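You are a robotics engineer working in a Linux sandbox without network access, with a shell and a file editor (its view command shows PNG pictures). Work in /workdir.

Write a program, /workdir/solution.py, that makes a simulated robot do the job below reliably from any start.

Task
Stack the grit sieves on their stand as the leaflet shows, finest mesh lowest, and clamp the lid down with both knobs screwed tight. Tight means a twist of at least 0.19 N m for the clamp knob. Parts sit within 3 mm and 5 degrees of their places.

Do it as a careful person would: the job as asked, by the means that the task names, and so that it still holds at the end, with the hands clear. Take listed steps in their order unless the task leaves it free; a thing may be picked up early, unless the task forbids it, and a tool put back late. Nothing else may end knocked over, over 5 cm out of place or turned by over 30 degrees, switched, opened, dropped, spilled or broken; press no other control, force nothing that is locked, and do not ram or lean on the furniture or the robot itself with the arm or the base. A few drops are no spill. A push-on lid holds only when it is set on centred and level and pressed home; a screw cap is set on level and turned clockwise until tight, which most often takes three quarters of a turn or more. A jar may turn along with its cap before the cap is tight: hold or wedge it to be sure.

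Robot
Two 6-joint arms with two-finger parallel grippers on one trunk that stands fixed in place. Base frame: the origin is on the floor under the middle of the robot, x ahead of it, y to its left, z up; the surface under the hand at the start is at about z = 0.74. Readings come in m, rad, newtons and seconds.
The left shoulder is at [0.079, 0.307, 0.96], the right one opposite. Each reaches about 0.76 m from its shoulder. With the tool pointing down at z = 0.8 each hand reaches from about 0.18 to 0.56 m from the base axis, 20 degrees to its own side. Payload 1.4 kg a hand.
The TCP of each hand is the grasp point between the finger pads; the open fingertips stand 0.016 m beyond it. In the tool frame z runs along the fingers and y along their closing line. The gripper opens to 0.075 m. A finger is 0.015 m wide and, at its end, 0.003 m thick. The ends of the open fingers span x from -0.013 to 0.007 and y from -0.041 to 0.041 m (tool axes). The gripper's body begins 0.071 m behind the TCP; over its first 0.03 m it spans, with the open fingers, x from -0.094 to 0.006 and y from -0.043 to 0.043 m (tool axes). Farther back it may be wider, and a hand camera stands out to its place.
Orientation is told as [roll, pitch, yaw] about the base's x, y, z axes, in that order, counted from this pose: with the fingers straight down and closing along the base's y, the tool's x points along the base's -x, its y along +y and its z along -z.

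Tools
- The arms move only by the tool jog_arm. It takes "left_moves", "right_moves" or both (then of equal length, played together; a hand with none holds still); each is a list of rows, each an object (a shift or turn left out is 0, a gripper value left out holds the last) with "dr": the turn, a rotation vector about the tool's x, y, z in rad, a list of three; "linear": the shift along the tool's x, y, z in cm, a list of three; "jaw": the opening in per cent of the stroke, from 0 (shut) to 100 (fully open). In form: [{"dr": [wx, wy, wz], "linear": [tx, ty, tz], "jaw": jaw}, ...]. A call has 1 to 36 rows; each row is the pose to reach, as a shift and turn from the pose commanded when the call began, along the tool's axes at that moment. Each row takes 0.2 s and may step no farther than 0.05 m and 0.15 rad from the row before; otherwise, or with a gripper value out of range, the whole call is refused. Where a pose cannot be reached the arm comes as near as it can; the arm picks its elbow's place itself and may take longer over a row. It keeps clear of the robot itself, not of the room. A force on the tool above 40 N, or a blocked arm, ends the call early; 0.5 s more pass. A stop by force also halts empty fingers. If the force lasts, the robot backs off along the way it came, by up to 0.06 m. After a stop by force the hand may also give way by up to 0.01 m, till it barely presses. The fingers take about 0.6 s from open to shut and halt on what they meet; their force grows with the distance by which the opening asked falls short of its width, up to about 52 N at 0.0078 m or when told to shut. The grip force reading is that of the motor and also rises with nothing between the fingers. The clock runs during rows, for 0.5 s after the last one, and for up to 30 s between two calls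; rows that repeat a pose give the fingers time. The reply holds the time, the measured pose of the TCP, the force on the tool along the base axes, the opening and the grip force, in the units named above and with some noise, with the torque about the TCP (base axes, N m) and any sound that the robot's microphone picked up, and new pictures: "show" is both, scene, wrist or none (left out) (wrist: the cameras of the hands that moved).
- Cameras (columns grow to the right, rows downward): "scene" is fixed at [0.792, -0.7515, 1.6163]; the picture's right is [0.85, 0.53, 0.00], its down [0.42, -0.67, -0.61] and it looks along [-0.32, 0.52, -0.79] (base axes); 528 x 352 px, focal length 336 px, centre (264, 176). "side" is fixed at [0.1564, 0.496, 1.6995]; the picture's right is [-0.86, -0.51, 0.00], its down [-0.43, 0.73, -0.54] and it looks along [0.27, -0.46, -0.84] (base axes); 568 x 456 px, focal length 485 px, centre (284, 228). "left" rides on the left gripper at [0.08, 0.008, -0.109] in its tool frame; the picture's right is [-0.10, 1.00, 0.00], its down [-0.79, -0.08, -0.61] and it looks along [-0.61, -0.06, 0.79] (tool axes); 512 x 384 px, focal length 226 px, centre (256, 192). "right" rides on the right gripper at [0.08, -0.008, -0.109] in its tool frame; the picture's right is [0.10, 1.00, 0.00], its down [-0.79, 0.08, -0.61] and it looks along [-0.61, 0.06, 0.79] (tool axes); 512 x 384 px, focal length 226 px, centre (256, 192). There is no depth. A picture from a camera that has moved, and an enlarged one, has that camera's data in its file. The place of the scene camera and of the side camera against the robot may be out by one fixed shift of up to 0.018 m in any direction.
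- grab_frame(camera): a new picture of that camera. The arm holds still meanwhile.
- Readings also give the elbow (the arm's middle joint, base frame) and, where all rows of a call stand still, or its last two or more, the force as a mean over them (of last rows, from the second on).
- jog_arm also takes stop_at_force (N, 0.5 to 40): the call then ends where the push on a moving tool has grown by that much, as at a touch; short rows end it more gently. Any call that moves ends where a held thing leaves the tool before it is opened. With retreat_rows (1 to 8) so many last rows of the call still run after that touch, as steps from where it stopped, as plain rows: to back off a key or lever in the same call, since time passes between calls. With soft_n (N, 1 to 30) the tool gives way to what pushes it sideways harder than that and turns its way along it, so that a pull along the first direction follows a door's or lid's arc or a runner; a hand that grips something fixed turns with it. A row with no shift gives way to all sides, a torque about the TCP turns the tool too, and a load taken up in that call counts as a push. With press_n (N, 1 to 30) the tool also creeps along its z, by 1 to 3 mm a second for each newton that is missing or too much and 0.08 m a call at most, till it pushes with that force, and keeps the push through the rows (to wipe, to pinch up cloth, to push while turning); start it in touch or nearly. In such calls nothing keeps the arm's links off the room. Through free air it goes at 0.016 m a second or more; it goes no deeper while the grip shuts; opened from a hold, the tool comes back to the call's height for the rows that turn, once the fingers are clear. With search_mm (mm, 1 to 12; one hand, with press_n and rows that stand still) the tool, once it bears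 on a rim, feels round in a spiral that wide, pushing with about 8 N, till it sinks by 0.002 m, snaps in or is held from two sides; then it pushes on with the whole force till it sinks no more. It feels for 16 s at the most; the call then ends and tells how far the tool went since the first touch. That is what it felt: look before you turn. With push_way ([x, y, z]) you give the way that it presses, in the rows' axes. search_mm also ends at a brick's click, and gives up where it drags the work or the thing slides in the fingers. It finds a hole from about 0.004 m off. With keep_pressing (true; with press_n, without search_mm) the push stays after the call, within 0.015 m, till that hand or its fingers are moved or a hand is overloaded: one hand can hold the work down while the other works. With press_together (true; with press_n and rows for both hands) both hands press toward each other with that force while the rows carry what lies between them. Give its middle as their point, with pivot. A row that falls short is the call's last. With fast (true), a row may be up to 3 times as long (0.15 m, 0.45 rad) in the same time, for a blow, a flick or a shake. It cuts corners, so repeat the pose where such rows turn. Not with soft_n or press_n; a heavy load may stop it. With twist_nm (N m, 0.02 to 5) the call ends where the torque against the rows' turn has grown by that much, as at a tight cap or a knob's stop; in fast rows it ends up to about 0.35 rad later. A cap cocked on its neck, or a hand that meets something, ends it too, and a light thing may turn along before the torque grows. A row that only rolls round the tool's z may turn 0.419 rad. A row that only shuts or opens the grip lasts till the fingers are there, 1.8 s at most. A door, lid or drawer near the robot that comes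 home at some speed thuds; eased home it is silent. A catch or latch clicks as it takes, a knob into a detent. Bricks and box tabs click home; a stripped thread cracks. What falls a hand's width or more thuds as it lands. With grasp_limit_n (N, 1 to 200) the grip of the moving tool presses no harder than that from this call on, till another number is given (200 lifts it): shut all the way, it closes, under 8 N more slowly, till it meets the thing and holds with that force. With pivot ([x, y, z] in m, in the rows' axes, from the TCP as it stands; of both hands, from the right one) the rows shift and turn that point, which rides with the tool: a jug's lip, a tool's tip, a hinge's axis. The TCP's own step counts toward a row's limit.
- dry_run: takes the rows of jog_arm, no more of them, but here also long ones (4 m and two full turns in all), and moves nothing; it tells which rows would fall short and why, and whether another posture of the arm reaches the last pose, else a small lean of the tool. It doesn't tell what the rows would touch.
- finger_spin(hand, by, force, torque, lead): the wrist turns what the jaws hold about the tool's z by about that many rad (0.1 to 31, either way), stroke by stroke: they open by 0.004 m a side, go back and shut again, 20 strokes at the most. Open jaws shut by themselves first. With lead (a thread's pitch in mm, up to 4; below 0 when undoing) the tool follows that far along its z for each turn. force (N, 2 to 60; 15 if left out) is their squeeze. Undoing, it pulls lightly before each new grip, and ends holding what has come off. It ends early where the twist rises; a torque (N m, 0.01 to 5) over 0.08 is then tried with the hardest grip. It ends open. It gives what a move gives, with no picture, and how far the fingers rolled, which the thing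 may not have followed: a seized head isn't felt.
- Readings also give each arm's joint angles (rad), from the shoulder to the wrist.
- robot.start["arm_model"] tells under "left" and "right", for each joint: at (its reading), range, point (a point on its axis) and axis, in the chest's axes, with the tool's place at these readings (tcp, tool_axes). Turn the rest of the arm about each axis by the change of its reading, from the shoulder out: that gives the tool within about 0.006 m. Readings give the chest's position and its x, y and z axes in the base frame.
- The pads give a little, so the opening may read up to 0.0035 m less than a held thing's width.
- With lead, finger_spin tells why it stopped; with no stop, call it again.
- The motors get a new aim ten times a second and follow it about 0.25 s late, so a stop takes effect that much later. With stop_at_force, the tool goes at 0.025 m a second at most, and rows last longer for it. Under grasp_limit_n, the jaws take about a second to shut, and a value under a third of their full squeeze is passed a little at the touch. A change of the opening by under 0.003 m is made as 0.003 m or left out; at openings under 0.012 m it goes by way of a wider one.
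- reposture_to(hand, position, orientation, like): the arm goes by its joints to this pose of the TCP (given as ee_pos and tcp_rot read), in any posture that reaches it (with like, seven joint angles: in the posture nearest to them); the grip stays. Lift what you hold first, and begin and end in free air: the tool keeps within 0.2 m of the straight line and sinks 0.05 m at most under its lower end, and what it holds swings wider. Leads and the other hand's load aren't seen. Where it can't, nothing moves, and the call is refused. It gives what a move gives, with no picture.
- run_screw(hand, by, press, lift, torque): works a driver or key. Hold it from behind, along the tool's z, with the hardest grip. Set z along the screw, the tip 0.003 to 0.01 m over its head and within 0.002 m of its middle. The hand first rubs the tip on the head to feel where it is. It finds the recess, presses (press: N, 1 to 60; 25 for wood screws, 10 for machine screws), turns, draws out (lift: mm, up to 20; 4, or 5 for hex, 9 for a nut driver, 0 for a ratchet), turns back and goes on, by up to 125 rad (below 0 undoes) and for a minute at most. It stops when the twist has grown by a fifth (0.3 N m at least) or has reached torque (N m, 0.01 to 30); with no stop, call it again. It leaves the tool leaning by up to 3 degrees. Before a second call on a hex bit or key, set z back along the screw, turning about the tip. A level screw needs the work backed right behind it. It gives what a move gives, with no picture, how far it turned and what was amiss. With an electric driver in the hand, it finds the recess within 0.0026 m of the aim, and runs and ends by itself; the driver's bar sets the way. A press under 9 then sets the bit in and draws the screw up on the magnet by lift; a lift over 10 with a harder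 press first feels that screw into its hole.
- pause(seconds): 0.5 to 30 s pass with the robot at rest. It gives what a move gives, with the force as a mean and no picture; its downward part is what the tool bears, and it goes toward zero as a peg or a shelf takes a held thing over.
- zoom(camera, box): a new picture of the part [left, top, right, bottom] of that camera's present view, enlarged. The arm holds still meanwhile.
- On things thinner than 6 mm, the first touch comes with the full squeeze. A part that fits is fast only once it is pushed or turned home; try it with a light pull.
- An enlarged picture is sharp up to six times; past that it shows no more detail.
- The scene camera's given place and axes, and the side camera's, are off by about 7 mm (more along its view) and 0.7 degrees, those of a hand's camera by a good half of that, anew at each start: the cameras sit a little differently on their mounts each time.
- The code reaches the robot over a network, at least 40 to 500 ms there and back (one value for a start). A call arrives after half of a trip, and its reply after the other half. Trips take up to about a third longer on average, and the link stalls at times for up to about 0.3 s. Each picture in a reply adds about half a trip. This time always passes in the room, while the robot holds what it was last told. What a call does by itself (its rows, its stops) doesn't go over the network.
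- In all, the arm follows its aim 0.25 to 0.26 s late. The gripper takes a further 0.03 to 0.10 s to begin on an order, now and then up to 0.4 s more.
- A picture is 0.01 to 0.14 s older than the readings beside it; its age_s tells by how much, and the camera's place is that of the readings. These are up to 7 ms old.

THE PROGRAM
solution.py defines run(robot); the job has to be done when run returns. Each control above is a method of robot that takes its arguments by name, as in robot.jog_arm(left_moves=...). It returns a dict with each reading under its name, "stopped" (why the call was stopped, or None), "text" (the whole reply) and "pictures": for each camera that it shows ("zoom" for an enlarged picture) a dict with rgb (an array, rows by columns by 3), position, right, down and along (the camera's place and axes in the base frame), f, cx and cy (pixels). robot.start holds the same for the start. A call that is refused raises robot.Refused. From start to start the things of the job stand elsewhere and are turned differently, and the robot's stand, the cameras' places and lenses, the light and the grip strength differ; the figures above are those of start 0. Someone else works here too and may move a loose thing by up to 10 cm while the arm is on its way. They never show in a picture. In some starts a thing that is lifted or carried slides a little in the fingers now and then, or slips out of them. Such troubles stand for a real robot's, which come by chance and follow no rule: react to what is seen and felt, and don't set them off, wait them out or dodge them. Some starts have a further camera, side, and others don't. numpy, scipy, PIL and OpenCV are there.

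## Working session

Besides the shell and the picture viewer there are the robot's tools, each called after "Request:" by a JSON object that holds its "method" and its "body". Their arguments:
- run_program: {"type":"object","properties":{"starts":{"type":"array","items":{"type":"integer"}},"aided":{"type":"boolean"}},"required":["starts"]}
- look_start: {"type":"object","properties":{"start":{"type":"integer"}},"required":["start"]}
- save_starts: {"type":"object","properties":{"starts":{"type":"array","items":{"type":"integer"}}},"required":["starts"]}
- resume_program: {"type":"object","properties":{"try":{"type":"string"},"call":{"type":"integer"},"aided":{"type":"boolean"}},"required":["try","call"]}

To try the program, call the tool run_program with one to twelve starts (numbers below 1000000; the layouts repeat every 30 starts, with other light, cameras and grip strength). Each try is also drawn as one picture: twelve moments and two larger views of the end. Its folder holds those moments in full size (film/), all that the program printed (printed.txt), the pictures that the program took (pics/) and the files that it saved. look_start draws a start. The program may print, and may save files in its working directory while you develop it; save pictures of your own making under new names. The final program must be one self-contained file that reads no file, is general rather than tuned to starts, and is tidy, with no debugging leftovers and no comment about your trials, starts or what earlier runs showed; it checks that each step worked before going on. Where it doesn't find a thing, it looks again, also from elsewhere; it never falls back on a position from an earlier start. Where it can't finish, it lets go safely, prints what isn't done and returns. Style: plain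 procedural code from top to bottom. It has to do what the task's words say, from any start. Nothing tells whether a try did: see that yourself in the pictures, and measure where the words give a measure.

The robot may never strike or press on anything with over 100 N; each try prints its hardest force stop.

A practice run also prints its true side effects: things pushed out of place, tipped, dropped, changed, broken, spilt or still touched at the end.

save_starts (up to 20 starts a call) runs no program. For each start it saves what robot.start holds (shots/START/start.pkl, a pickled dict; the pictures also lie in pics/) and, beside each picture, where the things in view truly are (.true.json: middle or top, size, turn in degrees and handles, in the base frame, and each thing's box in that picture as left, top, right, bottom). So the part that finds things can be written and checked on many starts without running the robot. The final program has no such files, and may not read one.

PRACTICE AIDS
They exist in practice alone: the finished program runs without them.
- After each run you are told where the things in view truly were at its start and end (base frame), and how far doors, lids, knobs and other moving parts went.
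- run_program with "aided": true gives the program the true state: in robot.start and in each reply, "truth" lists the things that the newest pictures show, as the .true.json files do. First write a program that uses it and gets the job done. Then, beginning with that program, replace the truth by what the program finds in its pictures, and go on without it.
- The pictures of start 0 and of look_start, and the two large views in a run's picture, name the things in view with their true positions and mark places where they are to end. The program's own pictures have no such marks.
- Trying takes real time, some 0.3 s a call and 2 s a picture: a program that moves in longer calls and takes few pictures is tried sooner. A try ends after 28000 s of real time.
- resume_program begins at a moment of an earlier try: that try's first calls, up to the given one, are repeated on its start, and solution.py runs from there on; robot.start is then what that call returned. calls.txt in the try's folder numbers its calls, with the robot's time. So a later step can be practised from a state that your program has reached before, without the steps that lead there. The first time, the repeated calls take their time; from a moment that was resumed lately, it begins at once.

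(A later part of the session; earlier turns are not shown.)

```bash
cd /workdir/dev && cat src/00*.py 2>/dev/null; cat src/10_kin.py src/20_shapes.py
```

```text
from types import SimpleNamespace as Record

import cv2
import numpy as np
from scipy import ndimage
from scipy.linalg import block_diag
from scipy.spatial.transform import Rotation

TABLE = 0.74
UP = np.array([0.0, 0.0, 1.0])


# ---------------------------------------------------------------- poses

def rot(axis, angle):
    """Rotation matrices about a coordinate axis, for one angle or an array of them."""
    R = np.zeros(np.shape(angle) + (3, 3))
    i, j = (axis + 1) % 3, (axis + 2) % 3
    R[..., axis, axis] = 1
    R[..., i, i] = R[..., j, j] = np.cos(angle)
    R[..., j, i] = np.sin(angle)
    R[..., i, j] = -R[..., j, i]
    return R


def expm(v):
    return Rotation.from_rotvec(v).as_matrix()


def logm(R):
    return Rotation.from_matrix(R).as_rotvec()


def pose(R, p):
    T = np.zeros(np.broadcast_shapes(np.shape(R)[:-2], np.shape(p)[:-1]) + (4, 4))
    T[..., :3, :3], T[..., :3, 3], T[..., 3, 3] = R, p, 1
    return T


def inv(T):
    return np.linalg.inv(T)


def carry(T, points):
    return points @ T[:3, :3].T + T[:3, 3]


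def shifted(T, shift):
    return pose(T[..., :3, :3], T[..., :3, 3] + shift)


def nudged(T, step, pivot):
    """T turned by step[3:] about the pivot and shifted by step[:3]."""
    turn = expm(step[3:])
    return pose(turn @ T[:3, :3], pivot + turn @ (T[:3, 3] - pivot) + step[:3])


def upright(x, y, z=TABLE, yaw=0.0):
    return pose(rot(2, yaw), [x, y, z])


def yaw_of(T):
    return np.arctan2(T[1, 0], T[0, 0])


def tilt_of(T):
    return np.arccos(np.clip(T[2, 2], -1, 1))


# ---------------------------------------------------------------- the arms

DOWN = np.diag([-1.0, 1.0, -1.0])
Q_LOW = np.array([-2.0, -1.535, 0.035, -1.535, 0.035, -2.059])
Q_HIGH = np.array([2.0, 2.059, 3.054, 1.535, 3.106, 2.059])
UPPER, FORE, FORE_BEND, WRIST = 0.264, np.hypot(0.06, 0.245), np.arctan2(0.06, 0.245), 0.074
TCP_OFFSET = np.array([0.044, 0.0, 0.1663])
SAG = np.array([0.0058, 0.0045, 0.007])
PLAY, STROKE = 0.0026, 0.075
# An arm's errors: six joint offsets, shift and turn of its mount, shift and turn of its camera.
USUAL_ERROR = -0.014 * np.eye(18)[10]
ERROR_SD = np.array([0.01] * 3 + [0.03] * 3 + [0.004] * 3 + [0.005, 0.006, 0.002] + [0.0005] * 3 + [0.006] * 3)


def tool_rotation(yaw, pitch):
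    """Fingers closing level, leaning by `pitch` from straight down toward the heading `yaw`."""
    return rot(2, yaw) @ rot(1, -np.asarray(pitch)) @ DOWN


def links(side, q):
    """Frames of the upper arm, forearm, wrist and tool on the arm's mount, for one set of joint angles or many."""
    R1 = rot(2, side * q[..., 0])
    R2 = R1 @ rot(1, q[..., 1])
    R3 = R2 @ rot(1, q[..., 2])
    R4 = R3 @ rot(1, q[..., 3])
    R6 = R4 @ rot(0, side * (q[..., 4] - np.pi / 2)) @ rot(2, side * q[..., 5])
    shoulder = 0.02 * R1[..., 0]
    elbow = shoulder + UPPER * R2[..., 2]
    wrist = elbow + R3 @ [-0.06, 0, 0.245]
    return pose(R2, shoulder), pose(R3, elbow), pose(R4, wrist), pose(R6, wrist + WRIST * R4[..., 2] + R6 @ TCP_OFFSET)


def joints(side, T):
    """Elbow-up joint angles for tool poses on the arm's mount."""
    R = T[..., :3, :3]
    hub = T[..., :3, 3] - R @ TCP_OFFSET
    heading = np.arctan2(hub[..., 1], hub[..., 0])
    M = rot(2, -heading) @ R
    swing = -np.arcsin(np.clip(M[..., 1, 2], -1, 1))
    pitch = np.arctan2(M[..., 0, 2], M[..., 2, 2]) % (2 * np.pi)
    roll = np.arctan2(M[..., 1, 0], M[..., 1, 1])
    r = np.hypot(hub[..., 0], hub[..., 1]) - 0.02 - WRIST * np.sin(pitch)
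    z = hub[..., 2] - WRIST * np.cos(pitch)
    bend = np.arccos(np.clip((r * r + z * z - UPPER ** 2 - FORE ** 2) / (2 * UPPER * FORE), -1, 1))
    lift = np.arctan2(r, z) - np.arctan2(FORE * np.sin(bend), UPPER + FORE * np.cos(bend))
    bend = bend + FORE_BEND
    return np.stack([side * heading, lift, bend, pitch - lift - bend, side * swing + np.pi / 2, side * roll], -1)


def joint_room(q):
    """How far joint angles are from the nearest limit or a stretched elbow; below 0 is out of reach."""
    return np.minimum(np.minimum(q - Q_LOW, Q_HIGH - q).min(-1), (q[..., 2] - FORE_BEND - 0.2) / 2)


def mount(side, error=np.zeros(18)):
    return pose(expm(error[9:12]), error[6:9] + [0.06, -0.3 * side, 0.96])


def give(q, error, play):
    """How far the links stand from what their motors read."""
    offset = np.zeros(q.shape) + error[:6]
    offset[..., 0] += play
    offset[..., 1:4] += SAG * np.sin(np.cumsum(q[..., 1:4], -1))
    return offset


def true_links(arm, q):
    return [mount(arm.side, arm.error) @ T for T in links(arm.side, q + give(q, arm.error, arm.play))]


def tool_pose(arm):
    return true_links(arm, arm.q)[3]


def held_pose(arm):
    return tool_pose(arm) @ inv(arm.hold)


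def camera_poses(arm, q, play, error):
    tool = mount(arm.side, error) @ links(arm.side, q + give(q, error, play))[3]
    return tool @ pose(expm(error[15:]), error[12:15]) @ arm.eye


def motor_angles(arm, T):
    """The joint readings that bring the true tool to the poses T."""
    q = joints(arm.side, inv(mount(arm.side, arm.error)) @ T)
    return q - give(q, arm.error, arm.play)


def read_pose(reply, hand):
    return pose(Rotation.from_euler('xyz', reply[hand + '_tcp_rot']).as_matrix() @ DOWN, reply[hand + '_ee_pos'])


def picture_pose(picture):
    return pose(Rotation.from_matrix(np.array([picture['right'], picture['down'], picture['along']]).T).as_matrix(),
                picture['position'])


def new_arm(start, hand, side):
    """`lens` is the hand camera as it is given, `eye` its measured pose on the tool, `hold` the tool's pose on a held part."""
    tool, picture = read_pose(start, hand), start['pictures'][hand]
    lens = Record(T=inv(tool) @ picture_pose(picture), f=picture['f'], centre=np.array([picture['cx'], picture['cy']]),
                  size=2 * np.array([picture['cx'], picture['cy']]))
    return Record(hand=hand, side=side, q=joints(side, inv(mount(side)) @ tool), error=USUAL_ERROR, play=0.0,
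                  lens=lens, eye=lens.T, width=STROKE, parked=False, part=None, hold=None)


def reading_pose(arm, q):
    return mount(arm.side) @ links(arm.side, q)[3]


def note_angles(arm, q):
    arm.play, arm.q = np.clip(arm.play - (q[0] - arm.q[0]), -PLAY, PLAY), q


# ---------------------------------------------------------------- the shapes of things

def turned(*profile, at=0.0):
    """A solid of revolution from its closed (radius, height) profile in mm, outer side going up."""
    return Record(at=np.array([at, 0.0, 0.0]), profile=np.array(profile, float) / 1000)


def polyline(*points):
    return list(zip(np.array(points[:-1]) / 1000, np.array(points[1:]) / 1000))


def circle(radius, z, count=40):
    a = (np.arange(count) + 0.5) * 2 * np.pi / count
    return np.c_[radius * np.cos(a), radius * np.sin(a), np.full(count, z)]


def new_shape(height, radius, solids=(), lines=(), box=None, skin=None, middle=None):
    """`lines` are straight edges, `box` hides what is behind it, and at `skin` the colour is read."""
    return Record(height=height, radius=radius, solids=solids, lines=lines, box=box, skin=skin, round=not lines,
                  middle=UP * (0.8 * height if middle is None else middle))


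def slab(x, y, top):
    edges = [line for z in (0, top) for line in polyline((x, y, z), (-x, y, z), (-x, -y, z), (x, -y, z), (x, y, z))]
    return {'lines': edges, 'box': np.array([[-x, -y, 0], [x, y, top]]) / 1000}


POST, SHOULDER, STUD_TOP, BASE, SPIGOT = 0.078, 0.221, 0.246, 0.016, 0.008
FOOT = (37.5, 0), (38.4, 1.2), (38.4, 8), (42, 8)
SHAPES = {
    'pan': new_shape(0.034, 0.042, [turned((0, 0), (41, 0), (42, 1), (42, 34), (40.2, 34), (39.2, 33), (39.2, 4), (0, 4))],
                     skin=circle(0.0391, 0.022)),
    'frame': new_shape(0.036, 0.042, [turned(*FOOT, (42, 36), (40.2, 36), (39.2, 35), (39.2, 8), (33, 8), (33, 7.5),
                                             (35.5, 7.5), (35.5, 0))], skin=circle(0.0391, 0.024)),
    'collar': new_shape(0.044, 0.042, [turned(*FOOT, (42, 44), (40.2, 44), (39.2, 43), (39.2, 8.2), (35.3, 8.2), (35.3, 0))],
                        skin=circle(0.0391, 0.03)),
    'insert': new_shape(0.024, 0.0385, [turned((38.5, 0), (38.5, 12.5), (35, 12.5), (35, 0)),
                                        turned((0, 2), (7, 2), (7, 23), (6, 24), (0, 24))],
                        skin=np.vstack([circle(0.0368, 0.0125), circle(0.003, 0.024, 10)]), middle=0.014),
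    'lid': new_shape(0.03, 0.042, [turned((0, 0), *FOOT, (42, 10.5), (41, 11.5), (13, 11.5), (13, 29), (12, 30), (0, 30))],
                     skin=circle(0.028, 0.0115), middle=0.015),
    'knob': new_shape(0.015, 0.013, [turned((8, 0), (8, 5), (12.8, 5), (12.8, 15), (4.2, 15), (4.2, 0))],
                      skin=circle(0.0085, 0.015)),
    'bar': new_shape(0.012, 0.095, [turned((4.75, 12), (0, 12), at=x) for x in (-POST, POST)], **slab(95, 12, 12),
                     skin=circle(0.006, 0.012) * [10, 1, 1]),
    'stand': new_shape(STUD_TOP, 0.1, [turned((48, 16), (48, 23), (44.6, 23), (42.6, 21), (42.6, 16))]
                       + [turned((0, 16), (7.5, 16), (7.5, 221), (4, 221), (4, 245), (3, 246), (0, 246), at=x)
                          for x in (-POST, POST)], **slab(100, 60, 16), skin=circle(0.054, BASE), middle=0.05),
    'leaflet': new_shape(0.265, 0.21, middle=0.03,
                         lines=polyline((0, 210, 265), (-96, 210, 0), (-96, -210, 0), (0, -210, 265)))}
OPEN_FINGERS = new_shape(0.016, 0.04, middle=0.0, lines=[
    line for s in (-1, 1) for line in polyline(
        (-28.3, 37.5 * s, -10), (-7.7, 37.5 * s, 16), (4.2, 37.5 * s, 16), (4.8, 40.1 * s, 16), (5.2, 44.7 * s, -11.9),
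        (5.1, 55 * s, -36.4))])
```

```bash
cd /workdir/dev && cat src/30_vision.py src/40_find.py
```

```text
# ---------------------------------------------------------------- fitting a shape to a picture

def blocked(shape, points, eye):
    """Which of the points the shape hides from the eye (all in the shape's frame)."""
    ray = eye - points
    ray /= np.linalg.norm(ray, axis=1)[:, None]
    hit = np.zeros(len(points), bool)
    with np.errstate(all='ignore'):
        for solid in shape.solids:
            p = points - solid.at
            a, b, c = (ray[:, :2] ** 2).sum(1), (p[:, :2] * ray[:, :2]).sum(1), (p[:, :2] ** 2).sum(1)
            for (r0, z0), (r1, z1) in zip(solid.profile, np.roll(solid.profile, -1, 0)):
                if z0 == z1:
                    t = (z0 - p[:, 2]) / ray[:, 2]
                    r = np.sqrt(a * t * t + 2 * b * t + c)
                    hit |= (t > 4e-4) & (r > min(r0, r1)) & (r < max(r0, r1))
                elif r0 or r1:
                    k = (r1 - r0) / (z1 - z0)
                    m, n = r0 + k * (p[:, 2] - z0), k * ray[:, 2]
                    qa, qb, qc = a - n * n, b - m * n, c - m * m
                    root = np.sqrt(qb * qb - qa * qc)
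                    for t in ((-qb - root) / qa, (-qb + root) / qa):
                        z = p[:, 2] + t * ray[:, 2]
                        hit |= (t > 4e-4) & (z > min(z0, z1)) & (z < max(z0, z1))
        if shape.box is not None:
            t = (shape.box[:, None] - points) / ray
            hit |= t.max(0).min(1) > np.maximum(t.min(0).max(1), 0) + 4e-4
    return hit


def outline(shape, eye, spacing):
    """Points and directions of the edges of a shape that are seen from the eye; short edges get extra points."""
    points, ways, lines = [], [], list(shape.lines)
    for solid in shape.solids:
        e = eye - solid.at
        for (r, z), (r1, z1) in zip(solid.profile, np.roll(solid.profile, -1, 0)):
            if r > 0:
                ring = circle(r, z, max(24, int(2 * np.pi * r / spacing)))
                points.append(solid.at + ring)
                ways.append(np.cross(UP, ring) / r)
            if r == r1 and z1 > z and 0 < r < np.hypot(*e[:2]):
                for a in np.arctan2(e[1], e[0]) + np.array([-1, 1]) * np.arccos(r / np.hypot(*e[:2])):
                    foot = solid.at + [r * np.cos(a), r * np.sin(a), z]
                    lines.append((foot, foot + UP * (z1 - z)))
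    for a, b in lines:
        length = np.linalg.norm(b - a)
        count = max(2, int(min(length, np.sqrt(0.03 * length)) / spacing))
        points.append(a + np.outer((np.arange(count) + 0.5) / count, b - a))
        ways.append(np.tile((b - a) / length, (count, 1)))
    points, ways = np.vstack(points), np.vstack(ways)
    seen = ~blocked(shape, points, eye)
    return points[seen], ways[seen]


def pixels(view, points):
    """Picture coordinates of points given in the camera's frame."""
    return points[..., :2] / np.maximum(points[..., 2:], 1e-3) * view.f + view.centre


def sample(image, uv):
    uv = uv.astype(np.float32)
    return cv2.remap(image, uv[..., 0], uv[..., 1], cv2.INTER_LINEAR, borderMode=cv2.BORDER_CONSTANT)


def gradients(rgb):
    """Colour gradients against the local brightness."""
    smooth = cv2.GaussianBlur(rgb, (0, 0), 0.7)
    level = cv2.GaussianBlur(smooth, (0, 0), 8) + 25
    return [cv2.Scharr(smooth, cv2.CV_32F, i, 1 - i) / 32 / level for i in (1, 0)]


def edge_field(gx, gy, grain):
    """Thin edges as vectors of twice their angle, so that dark-to-light equals light-to-dark."""
    xx, yy, xy = (gx * gx).sum(2), (gy * gy).sum(2), (gx * gy).sum(2)
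    size, angle = xx + yy, 0.5 * np.arctan2(2 * xy, xx - yy)
    grid = np.dstack(np.meshgrid(np.arange(gx.shape[1]), np.arange(gx.shape[0])))
    step = np.dstack([np.cos(angle), np.sin(angle)])
    crest = (size >= sample(size, grid + step)) & (size >= sample(size, grid - step))
    return (np.dstack([xx - yy, 2 * xy]) * (crest / (size + (5 * grain) ** 2))[..., None]).astype(np.float32)


def make_view(picture):
    rgb = np.asarray(picture['rgb'], np.float32)
    gx, gy = gradients(rgb)
    grain = float(np.clip(np.sqrt(np.percentile((gx * gx + gy * gy).sum(2), 35)), 0.003, 0.02))
    return Record(rgb=rgb, f=picture['f'], centre=np.array([picture['cx'], picture['cy']]) - 0.5, gx=gx, gy=gy, grain=grain,
                  field=edge_field(gx, gy, grain), free=np.pad(np.ones(np.array(rgb.shape[:2]) - 4, np.float32), 2))


def hide_gripper(view, tool, opening):
    """Mark the gripper's own pixels as not free; `tool` is its pose in the camera's frame."""
    tip = [(x, y, 16) for x in (-8, 5) for y in (0, 2.6)]
    waist = [(x, y, -12) for x in (-30, 5.2) for y in (0, 7.2)]
    root = [(x, y, -58) for x in (-70, 5.2) for y in (0, 27)]
    rail = [(x, y, z) for x in (-94, 8) for y in (-46, 46) for z in (-55, -100)]
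    pieces = [(np.array(piece) / 1000 + [0, opening / 2, 0]) * [1, s, 1] for piece in (tip + waist, waist + root) for s in (-1, 1)]
    pad = 0.0015 * np.vstack([np.eye(3), -np.eye(3)])
    for piece in pieces + [np.array(rail) / 1000]:
        uv = pixels(view, carry(tool, (piece[:, None] + pad).reshape(-1, 3)))
        cv2.fillConvexPoly(view.free, cv2.convexHull(np.round(uv).astype(np.int32)), 0)


def in_sight(view, points, covers):
    """Which points of the camera's frame are in the picture and not behind the gripper or a (shape, pose) of `covers`."""
    keep = (points[:, 2] > 0.03) & (sample(view.free, pixels(view, points)[None])[0] > 0.99)
    for shape, T in covers:
        keep &= ~blocked(shape, carry(inv(T), points), inv(T)[:3, 3])
    return keep


def seen_edges(view, shape, T, covers):
    """Visible edge points of a shape at T in the camera's frame, their picture normals, and their share of all."""
    eye = inv(T)[:3, 3]
    points, ways = outline(shape, eye, 4 * np.linalg.norm(eye - shape.middle) / view.f)
    points, ways = carry(T, points), ways @ T[:3, :3].T
    keep = in_sight(view, points, covers)
    along = pixels(view, points + 1e-4 * ways) - pixels(view, points)
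    normals = along[:, ::-1] * [1, -1] / np.maximum(np.linalg.norm(along, axis=1), 1e-9)[:, None]
    return points[keep], normals[keep], keep.mean()


def slopes(view, points, normals, pivot):
    """How many pixels each edge moves across itself for a shift and for a turn about the pivot."""
    slope = np.c_[normals, -(normals * points[:, :2]).sum(1) / points[:, 2]] * view.f / points[:, 2:]
    return np.c_[slope, np.cross(points - pivot, slope)]


def sweep(view, points, normals, steps, pivot, blur):
    """How well the edge points match the picture after each step of shift and turn."""
    pick = np.linspace(0, len(points) - 1, min(len(points), 200)).astype(int)
    nx, ny = normals[pick].T
    points = (points[pick] - pivot) @ expm(-steps[:, 3:]) + (pivot + steps[:, None, :3])
    found = sample(cv2.GaussianBlur(view.field * view.free[..., None], (0, 0), blur) * (2.5 * blur), pixels(view, points))
    return np.clip(found[..., 0] * (nx * nx - ny * ny) + found[..., 1] * 2 * nx * ny, -0.3, 0.9).mean(1)


def crests(view, uv, normals, reach):
    """Offsets and strengths of the picture's edges across each model edge."""
    steps = np.arange(-reach, reach + 0.1, 0.5)
    line = uv[:, None] + normals[:, None] * steps[None, :, None]
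    along = normals[:, None, ::-1] * [1, -1]
    gx, gy = (sum(sample(g, line + k * along) for k in (-1.5, 0, 1.5)) / 3 for g in (view.gx, view.gy))
    nx, ny = normals[:, 0, None, None], normals[:, 1, None, None]
    across, aslant = np.linalg.norm(gx * nx + gy * ny, axis=2), np.linalg.norm(gx * ny - gy * nx, axis=2)
    a, b, c = across[:, :-2], across[:, 1:-1], across[:, 2:]
    around = (np.roll(across, 5, 1) + np.roll(across, -5, 1))[:, 1:-1] / 2
    power = np.maximum(b - 1.5 * aslant[:, 1:-1] - 0.4 * np.minimum(around, b), 0)
    strength = ((b > a) & (b >= c)) * power ** 2 / (power ** 2 + (2.5 * view.grain) ** 2)
    offset = steps[1:-1] + 0.25 * np.clip((a - c) / np.minimum(a - 2 * b + c, -1e-9), -2, 2)
    best = np.argsort(-strength, axis=1)[:, :6]
    return np.take_along_axis(offset, best, 1), np.take_along_axis(strength, best, 1)


def refine(view, shape, T, guess, prior, covers):
    """Pull the shape's edges onto the picture's, from T; `prior` weighs the distance from `guess`."""
    for reach, widths, tries in ((9, (1.2, 0.9, 0.7), 60), (4, (0.8, 0.6, 0.5, 0.5), 1)):
        points, normals, share = seen_edges(view, shape, T, covers)
        if len(points) < 15:
            return None
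        offset, strength = crests(view, pixels(view, points), normals, reach)
        pivot = carry(T, shape.middle)
        J = slopes(view, points, normals, pivot)
        bias = np.r_[pivot - carry(guess, shape.middle), logm(T[:3, :3] @ guess[:3, :3].T)]
        spread = np.linalg.cholesky(inv(J.T @ J / len(J) / 1.3 ** 2 + prior))
        steps = np.random.default_rng(1).normal(size=(tries, 6)) @ spread.T
        steps[0] = 0
        for i, width in enumerate(np.repeat(widths, 3)):
            miss = offset[None] - (steps @ J.T)[..., None]
            vote = strength * np.exp(-0.5 * (miss / width) ** 2)
            score = vote.max(2).mean(1)
            merit = score - 0.004 * (((bias + steps) @ prior) * (bias + steps)).sum(1)
            if i in (3, 6):
                keep = np.argsort(-merit)[:8]
                steps, miss, vote = steps[keep], miss[keep], vote[keep]
            vote *= min(1.0, 60 / len(J)) / width ** 2 / (vote.sum(2, keepdims=True) + 0.15)
            info = (J.T[None] * vote.sum(2)[:, None]) @ J
            pull = (vote * miss).sum(2) @ J - (bias + steps) @ prior
            steps = steps + np.linalg.solve(info + prior, pull[..., None])[..., 0]
        best = np.argmax(merit)
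        T = nudged(T, steps[best], pivot)
    return Record(T=T, score=score[best], merit=merit[best], info=info[best], share=share)


def locate(view, shape, guess, across, along, turn, covers=(), slides=np.zeros((0, 6))):
    """The best fit of a shape near its guessed pose in the camera's frame, or None.

    The guess is good to `across` and `along` the line of sight and to the angle `turn`. Three `slides`, each a shift
    and a turn about the shape's middle, tell in what further ways it may be off.
    """
    points, normals, _ = seen_edges(view, shape, guess, covers)
    if len(points) < 15:
        return None
    middle = carry(guess, shape.middle)
    ray = middle / np.linalg.norm(middle)
    right = np.cross([0, 1, 0], ray) / np.hypot(ray[0], ray[2])
    ways = np.vstack([slides, block_diag([across * right, across * np.cross(ray, right), along * ray], turn * np.eye(3))])
    reach = np.percentile(abs(slopes(view, points, normals, middle) @ ways[:3].T), 90, axis=0) + 0.1
    spacing = max(2, np.cbrt(np.prod(5 * reach + 2) / 12000))
    grid = np.stack(np.meshgrid(*[np.arange(-int(2.5 / s), int(2.5 / s) + 1) * s for s in np.maximum(spacing / reach, 0.1)],
                                indexing='ij'), -1)
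    steps = grid.reshape(-1, 3) @ ways[:3]
    match = sweep(view, points, normals, steps, middle, 0.7 * spacing).reshape(grid.shape[:3])
    tops = np.flatnonzero((match == ndimage.maximum_filter(match, 3)) & (match >= 0.6 * match.max()))
    fits = [refine(view, shape, nudged(guess, steps[i], middle), guess, inv(ways.T @ ways), covers)
            for i in tops[np.argsort(-match.ravel()[tops])[:3]]]
    return max(filter(None, fits), key=lambda fit: fit.merit, default=None)


# ---------------------------------------------------------------- finding things on the table

# Colour against the table's: log of red over green, of blue over green, and of the brightness.
COLOURS = {'pan': (0.36, -1.8, -1.06), 'frame': (-0.08, 0.16, -0.16), 'collar': (-0.08, 0.15, -1.2), 'lid': (0.13, -0.74, -0.6),
           'red insert': (0.68, 0.08, -0.38), 'yellow insert': (0.02, -0.6, 0.03), 'green insert': (-0.55, -0.25, -0.27),
           'blue insert': (-0.46, 0.6, -0.23), 'knob': (-0.1, 0.18, -0.7), 'bar': (-0.35, 0.02, -0.33), 'stand': (-0.35, 0.03, -0.48)}
CELL = 0.002
FLOOR_PLAN = np.dstack(np.meshgrid(np.arange(0.12, 0.9, CELL), np.arange(-0.98, 0.76, CELL), indexing='ij'))


def shape_of(name):
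    return SHAPES[name.split()[-1]]


def tint(rgb):
    level = np.log(np.asarray(rgb) + 8)
    return np.stack([level[..., 0] - level[..., 1], level[..., 2] - level[..., 1], level.mean(-1)], -1)


def colour_gap(colour, name):
    """Distance from the named thing's colour; up to about 1 is a match."""
    usual = np.array(COLOURS[name])
    return np.linalg.norm((colour - usual) / ([0.09, 0.09, 0.45] + [0.45, 0.45, 0.15] * abs(usual)), axis=-1)


def colour_miss(view, name, T):
    """The colour gap of a thing that stands on the table at T in the camera's frame."""
    shape, colours = shape_of(name), []
    for points in (shape.skin, circle(shape.radius + 0.025, 0)):
        points = carry(T, points)
        points = points[in_sight(view, points, [(shape, T)])]
        if len(points) < 5:
            return np.inf
        colours.append(tint(np.median(sample(view.rgb, pixels(view, points)[None])[0], 0)))
    return colour_gap(colours[0] - colours[1], name)


def looks_like(view, name, fit):
    """Whether a fit on the table is the named thing; gloss changes colours, so a close fit makes up for some colour."""
    return fit.score > (0.5 if name == 'knob' else 0.3) and colour_miss(view, name, fit.T) < 1 + 3 * max(fit.score - 0.4, 0)


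def from_above(view, camera, height):
    """The picture laid on a level plane over the table, and where it has data."""
    points = carry(inv(camera), np.dstack([FLOOR_PLAN, np.full(FLOOR_PLAN.shape[:2], TABLE + height)]))
    uv = pixels(view, points)
    return sample(view.rgb, uv), (sample(view.free, uv) > 0.99) & (points[..., 2] > 0.03) & (points[..., 2] < view.f / 450)


def circle_spots(view, camera, height, radius, band):
    """Places where the picture has a level circle of about this radius."""
    rgb, valid = from_above(view, camera, height)
    field = edge_field(*gradients(rgb), view.grain) * ndimage.binary_erosion(valid, iterations=3)[..., None]
    reach = int((radius + 2 * band) / CELL)
    v, u = np.mgrid[-reach:reach + 1, -reach:reach + 1]
    ring = np.exp(-((np.hypot(u, v) * CELL - radius) / band) ** 4) * CELL / (2 * np.pi * radius)
    match = sum(cv2.filter2D(field[..., i], -1, ring * wave(2 * np.arctan2(v, u))) for i, wave in enumerate((np.cos, np.sin)))
    match = cv2.GaussianBlur(match, (0, 0), 1)
    tops = np.argwhere((match == ndimage.maximum_filter(match, reach)) & (match > 0.3))
    return [FLOOR_PLAN[i, j] for i, j in sorted(tops, key=lambda top: -match[tuple(top)])[:12]]


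def find_round(view, camera, wanted):
    """The names and fits of the wanted round things that the picture shows on the table."""
    found = []
    for names, height, radius, band in (([name for name in wanted if name != 'knob'], 0.024, 0.039, 0.006),
                                        ([name for name in wanted if name == 'knob'], 0.015, 0.0128, 0.003)):
        for x, y in circle_spots(view, camera, height, radius, band) if names else ():
            ray = np.array([x, y, TABLE + height]) - camera[:3, 3]
            guesses = []
            for name in names:
                rim = 0.012 if name == 'lid' or 'insert' in name else shape_of(name).height
                at = camera[:3, 3] + ray * (TABLE + rim - camera[2, 3]) / ray[2]
                guess = inv(camera) @ upright(*at[:2])
                guesses.append((colour_miss(view, name, guess), name, guess))
            matches = []
            for miss, name, guess in sorted(guesses, key=lambda entry: entry[0])[:3]:
                fit = miss < (1.5 if matches else 3) and locate(view, shape_of(name), guess, 0.004, 0.02, 0.05)
                if fit and fit.share > 0.55 and looks_like(view, name, fit):
                    matches.append((name, fit))
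            found += sorted(matches, key=lambda match: 0.15 * colour_miss(view, match[0], match[1].T) - match[1].score)[:1]
    return found


def find_flat(views, cameras, name):
    """The likeliest pose of the bar, the stand or the leaflet, from the colours of the table in all the pictures."""
    votes = seen = 0.0
    for view, camera in zip(views, cameras):
        rgb, valid = from_above(view, camera, 0.0 if name == 'leaflet' else 0.013)
        colour = tint(rgb)
        wood = valid & (abs(colour[..., 0] - 0.15) < 0.12) & (abs(colour[..., 1] + 0.22) < 0.13)
        if wood.sum() > 500:
            colour -= np.median(colour[wood], 0)
            like = (colour[..., 1] > 0.07) & (colour[..., 2] > 0.15) if name == 'leaflet' else colour_gap(colour, name) < 1
            votes, seen = votes + (like & valid), seen + valid
    share = cv2.resize(np.float32(votes / (seen + 0.3)) + np.zeros(FLOOR_PLAN.shape[:2], np.float32), None, fx=0.5, fy=0.5,
                       interpolation=cv2.INTER_AREA)
    half, yaws = {'bar': ((0.012, 0.095), range(0, 180, 3)), 'stand': ((0.06, 0.1), range(0, 180, 3)),
                  'leaflet': ((0.02, 0.21), range(-30, 31, 2))}[name]
    reach = int((half[1] + 0.04) / (2 * CELL))
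    x, y = np.mgrid[-reach:reach + 1, -reach:reach + 1] * 2 * CELL
    best = []
    for yaw in np.radians(yaws):
        out = np.maximum(abs(x * np.cos(yaw) + y * np.sin(yaw)) - half[0], abs(y * np.cos(yaw) - x * np.sin(yaw)) - half[1])
        inside, border = out < 0, (out >= 0) & (out < 0.016)
        match = cv2.filter2D(share, -1, inside / inside.sum() - border / border.sum(), borderType=cv2.BORDER_CONSTANT)
        i, j = np.unravel_index(match.argmax(), match.shape)
        best.append((match[i, j], *(FLOOR_PLAN[2 * i, 2 * j] + CELL / 2), yaw))
    match, x, y, yaw = max(best)
    if match < 0.2:
        return None
    return upright(x, y, TABLE, yaw) @ (upright(0.076, 0, 0) if name == 'leaflet' else upright(0, 0, 0, np.pi / 2))


# ---------------------------------------------------------------- the map, and the arms' errors

def new_spot(name, T):
    return Record(name=name, T=T, z=T[2, 3], lost=False, seated=name in ('stand', 'leaflet'))


def on_table(T):
    return T[2, 3] < TABLE + 0.008


def facing(thing, T, heading):
    """The pose T with its x axis toward the heading: a round thing may be turned freely, the bar end for end."""
    if shape_of(thing.name).round:
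        y = np.cross(T[:3, 2], heading)
        y /= np.linalg.norm(y)
        return pose(np.array([np.cross(y, T[:3, 2]), y, T[:3, 2]]).T, T[:3, 3])
    return T if T[:3, 0] @ heading > 0 else T @ upright(0, 0, 0, np.pi)


def move_spot(job, thing, T):
    """Note that a thing now stands at T; its earlier sightings still serve the calibration."""
    former = Record(**vars(thing))
    for sighting in job.sightings:
        if sighting.spot is thing:
            sighting.spot = former
    thing.T, thing.z, thing.lost = T, T[2, 3], False


def add_sighting(job, view, name, fit, spot=None):
    shape = shape_of(name)
    ray = carry(fit.T, shape.middle)
    doubt = inv(fit.info / 1.5 ** 2 + np.diag([0.02 ** -2] * 3 + [0.3 ** -2] * 3)) + np.diag([0.0005 ** 2] * 3 + [0.012 ** 2] * 3)
    doubt[:3, :3] += np.outer(ray, ray) * (0.5 * np.linalg.norm(ray) / view.f / shape.radius) ** 2
    doubt *= 100 if name == 'leaflet' else 1
    job.sightings.append(Record(arm=view.arm, q=view.q, play=view.play, name=name, T=fit.T, score=fit.score * fit.share,
                                spot=spot, weight=np.linalg.cholesky(inv(doubt)).T))


def camera_of(shot):
    return camera_poses(shot.arm, shot.q, shot.play, shot.arm.error)


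def calibrate(job, scales=(4, 3)):
    """Fit the arms' errors and the spots of the things to all sightings; `scales` tell what counts as an outlier."""
    used = [s for s in job.sightings if s.spot]
    if not used:
        return
    spots = list({id(s.spot): s.spot for s in used}.values())
    owner = np.array([[spot is s.spot for spot in spots].index(True) for s in used])
    hand = np.array([s.arm is job.arms[1] for s in used], int)
    q, play, seen, weight = (np.array([getattr(s, key) for s in used]) for key in ('q', 'play', 'T', 'weight'))
    middle = np.array([np.r_[shape_of(s.name).middle, 1] for s in used])[..., None]
    axes = np.array([UP if shape_of(s.name).round else (0.5, 0.5, 0.5) for s in used])

    def misses(errors, places):
        cameras = np.empty_like(seen)
        for i, arm in enumerate(job.arms):
            cameras[hand == i] = camera_poses(arm, q[hand == i], play[hand == i], errors[i])
        T = inv(cameras) @ pose(rot(2, places[owner, 3]), places[owner, :3])
        turn = np.cross(seen[:, :3, :3], T[:, :3, :3], axis=1) @ axes[..., None]
        return (weight @ np.concatenate([((T - seen) @ middle)[:, :3], turn], 1))[..., 0]

    errors = np.array([arm.error for arm in job.arms])
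    places = np.array([(*spot.T[:3, 3], yaw_of(spot.T)) for spot in spots])
    centre = np.r_[USUAL_ERROR, USUAL_ERROR, np.ravel([(*place[:2], spot.z, place[3]) for spot, place in zip(spots, places)])]
    prior = np.r_[ERROR_SD, ERROR_SD, np.ravel([(1, 1, 0.0002 if spot.z == TABLE else 0.001, 1) for spot in spots])] ** -2.0
    rows = np.arange(len(used))
    for scale in scales:
        miss = misses(errors, places)
        J = np.zeros((len(used), 6, len(prior)))
        for k in range(18):
            J[rows, :, 18 * hand + k] = (misses(errors + 1e-6 * np.eye(18)[k], places) - miss) / 1e-6
        for k in range(4):
            J[rows, :, 36 + 4 * owner + k] = (misses(errors, places + 1e-6 * np.eye(4)[k]) - miss) / 1e-6
        trust = 1 / np.sqrt(1 + (miss ** 2).sum(1) / scale ** 2)
        J, miss = (J * trust[:, None, None]).reshape(-1, len(prior)), (miss * trust[:, None]).ravel()
        state = np.r_[errors.ravel(), places.ravel()]
        state -= np.linalg.solve(J.T @ J + np.diag(prior), J.T @ miss + prior * (state - centre))
        errors, places = state[:36].reshape(2, 18), state[36:].reshape(-1, 4)
    for arm, error in zip(job.arms, errors):
        arm.error = error
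    for spot, place in zip(spots, places):
        spot.T = upright(*place)


def gather(job, names, radius):
    """Group the sightings of round things into spots, as many of a name as `names` holds, the best seen first."""
    spots = []
    for name in sorted(set(names)):
        left = [s for s in job.sightings if s.name == name]
        places = np.reshape([(camera_of(s) @ s.T)[:2, 3] for s in left], (-1, 2))
        support = np.array([s.score for s in left])
        close = np.linalg.norm(places[:, None] - places, axis=2) < radius
        for s in left:
            s.spot = None
        for _ in range(names.count(name)):
            if support.any():
                best = np.argmax(close @ support * (support > 0))
                members = np.flatnonzero(close[best] & (support > 0))
                spots.append(new_spot(name, upright(*np.median(places[members], 0))))
                for i in members:
                    left[i].spot = spots[-1]
                support[np.linalg.norm(places - places[best], axis=1) < max(radius, 1.8 * shape_of(name).radius)] = 0
    return spots
```

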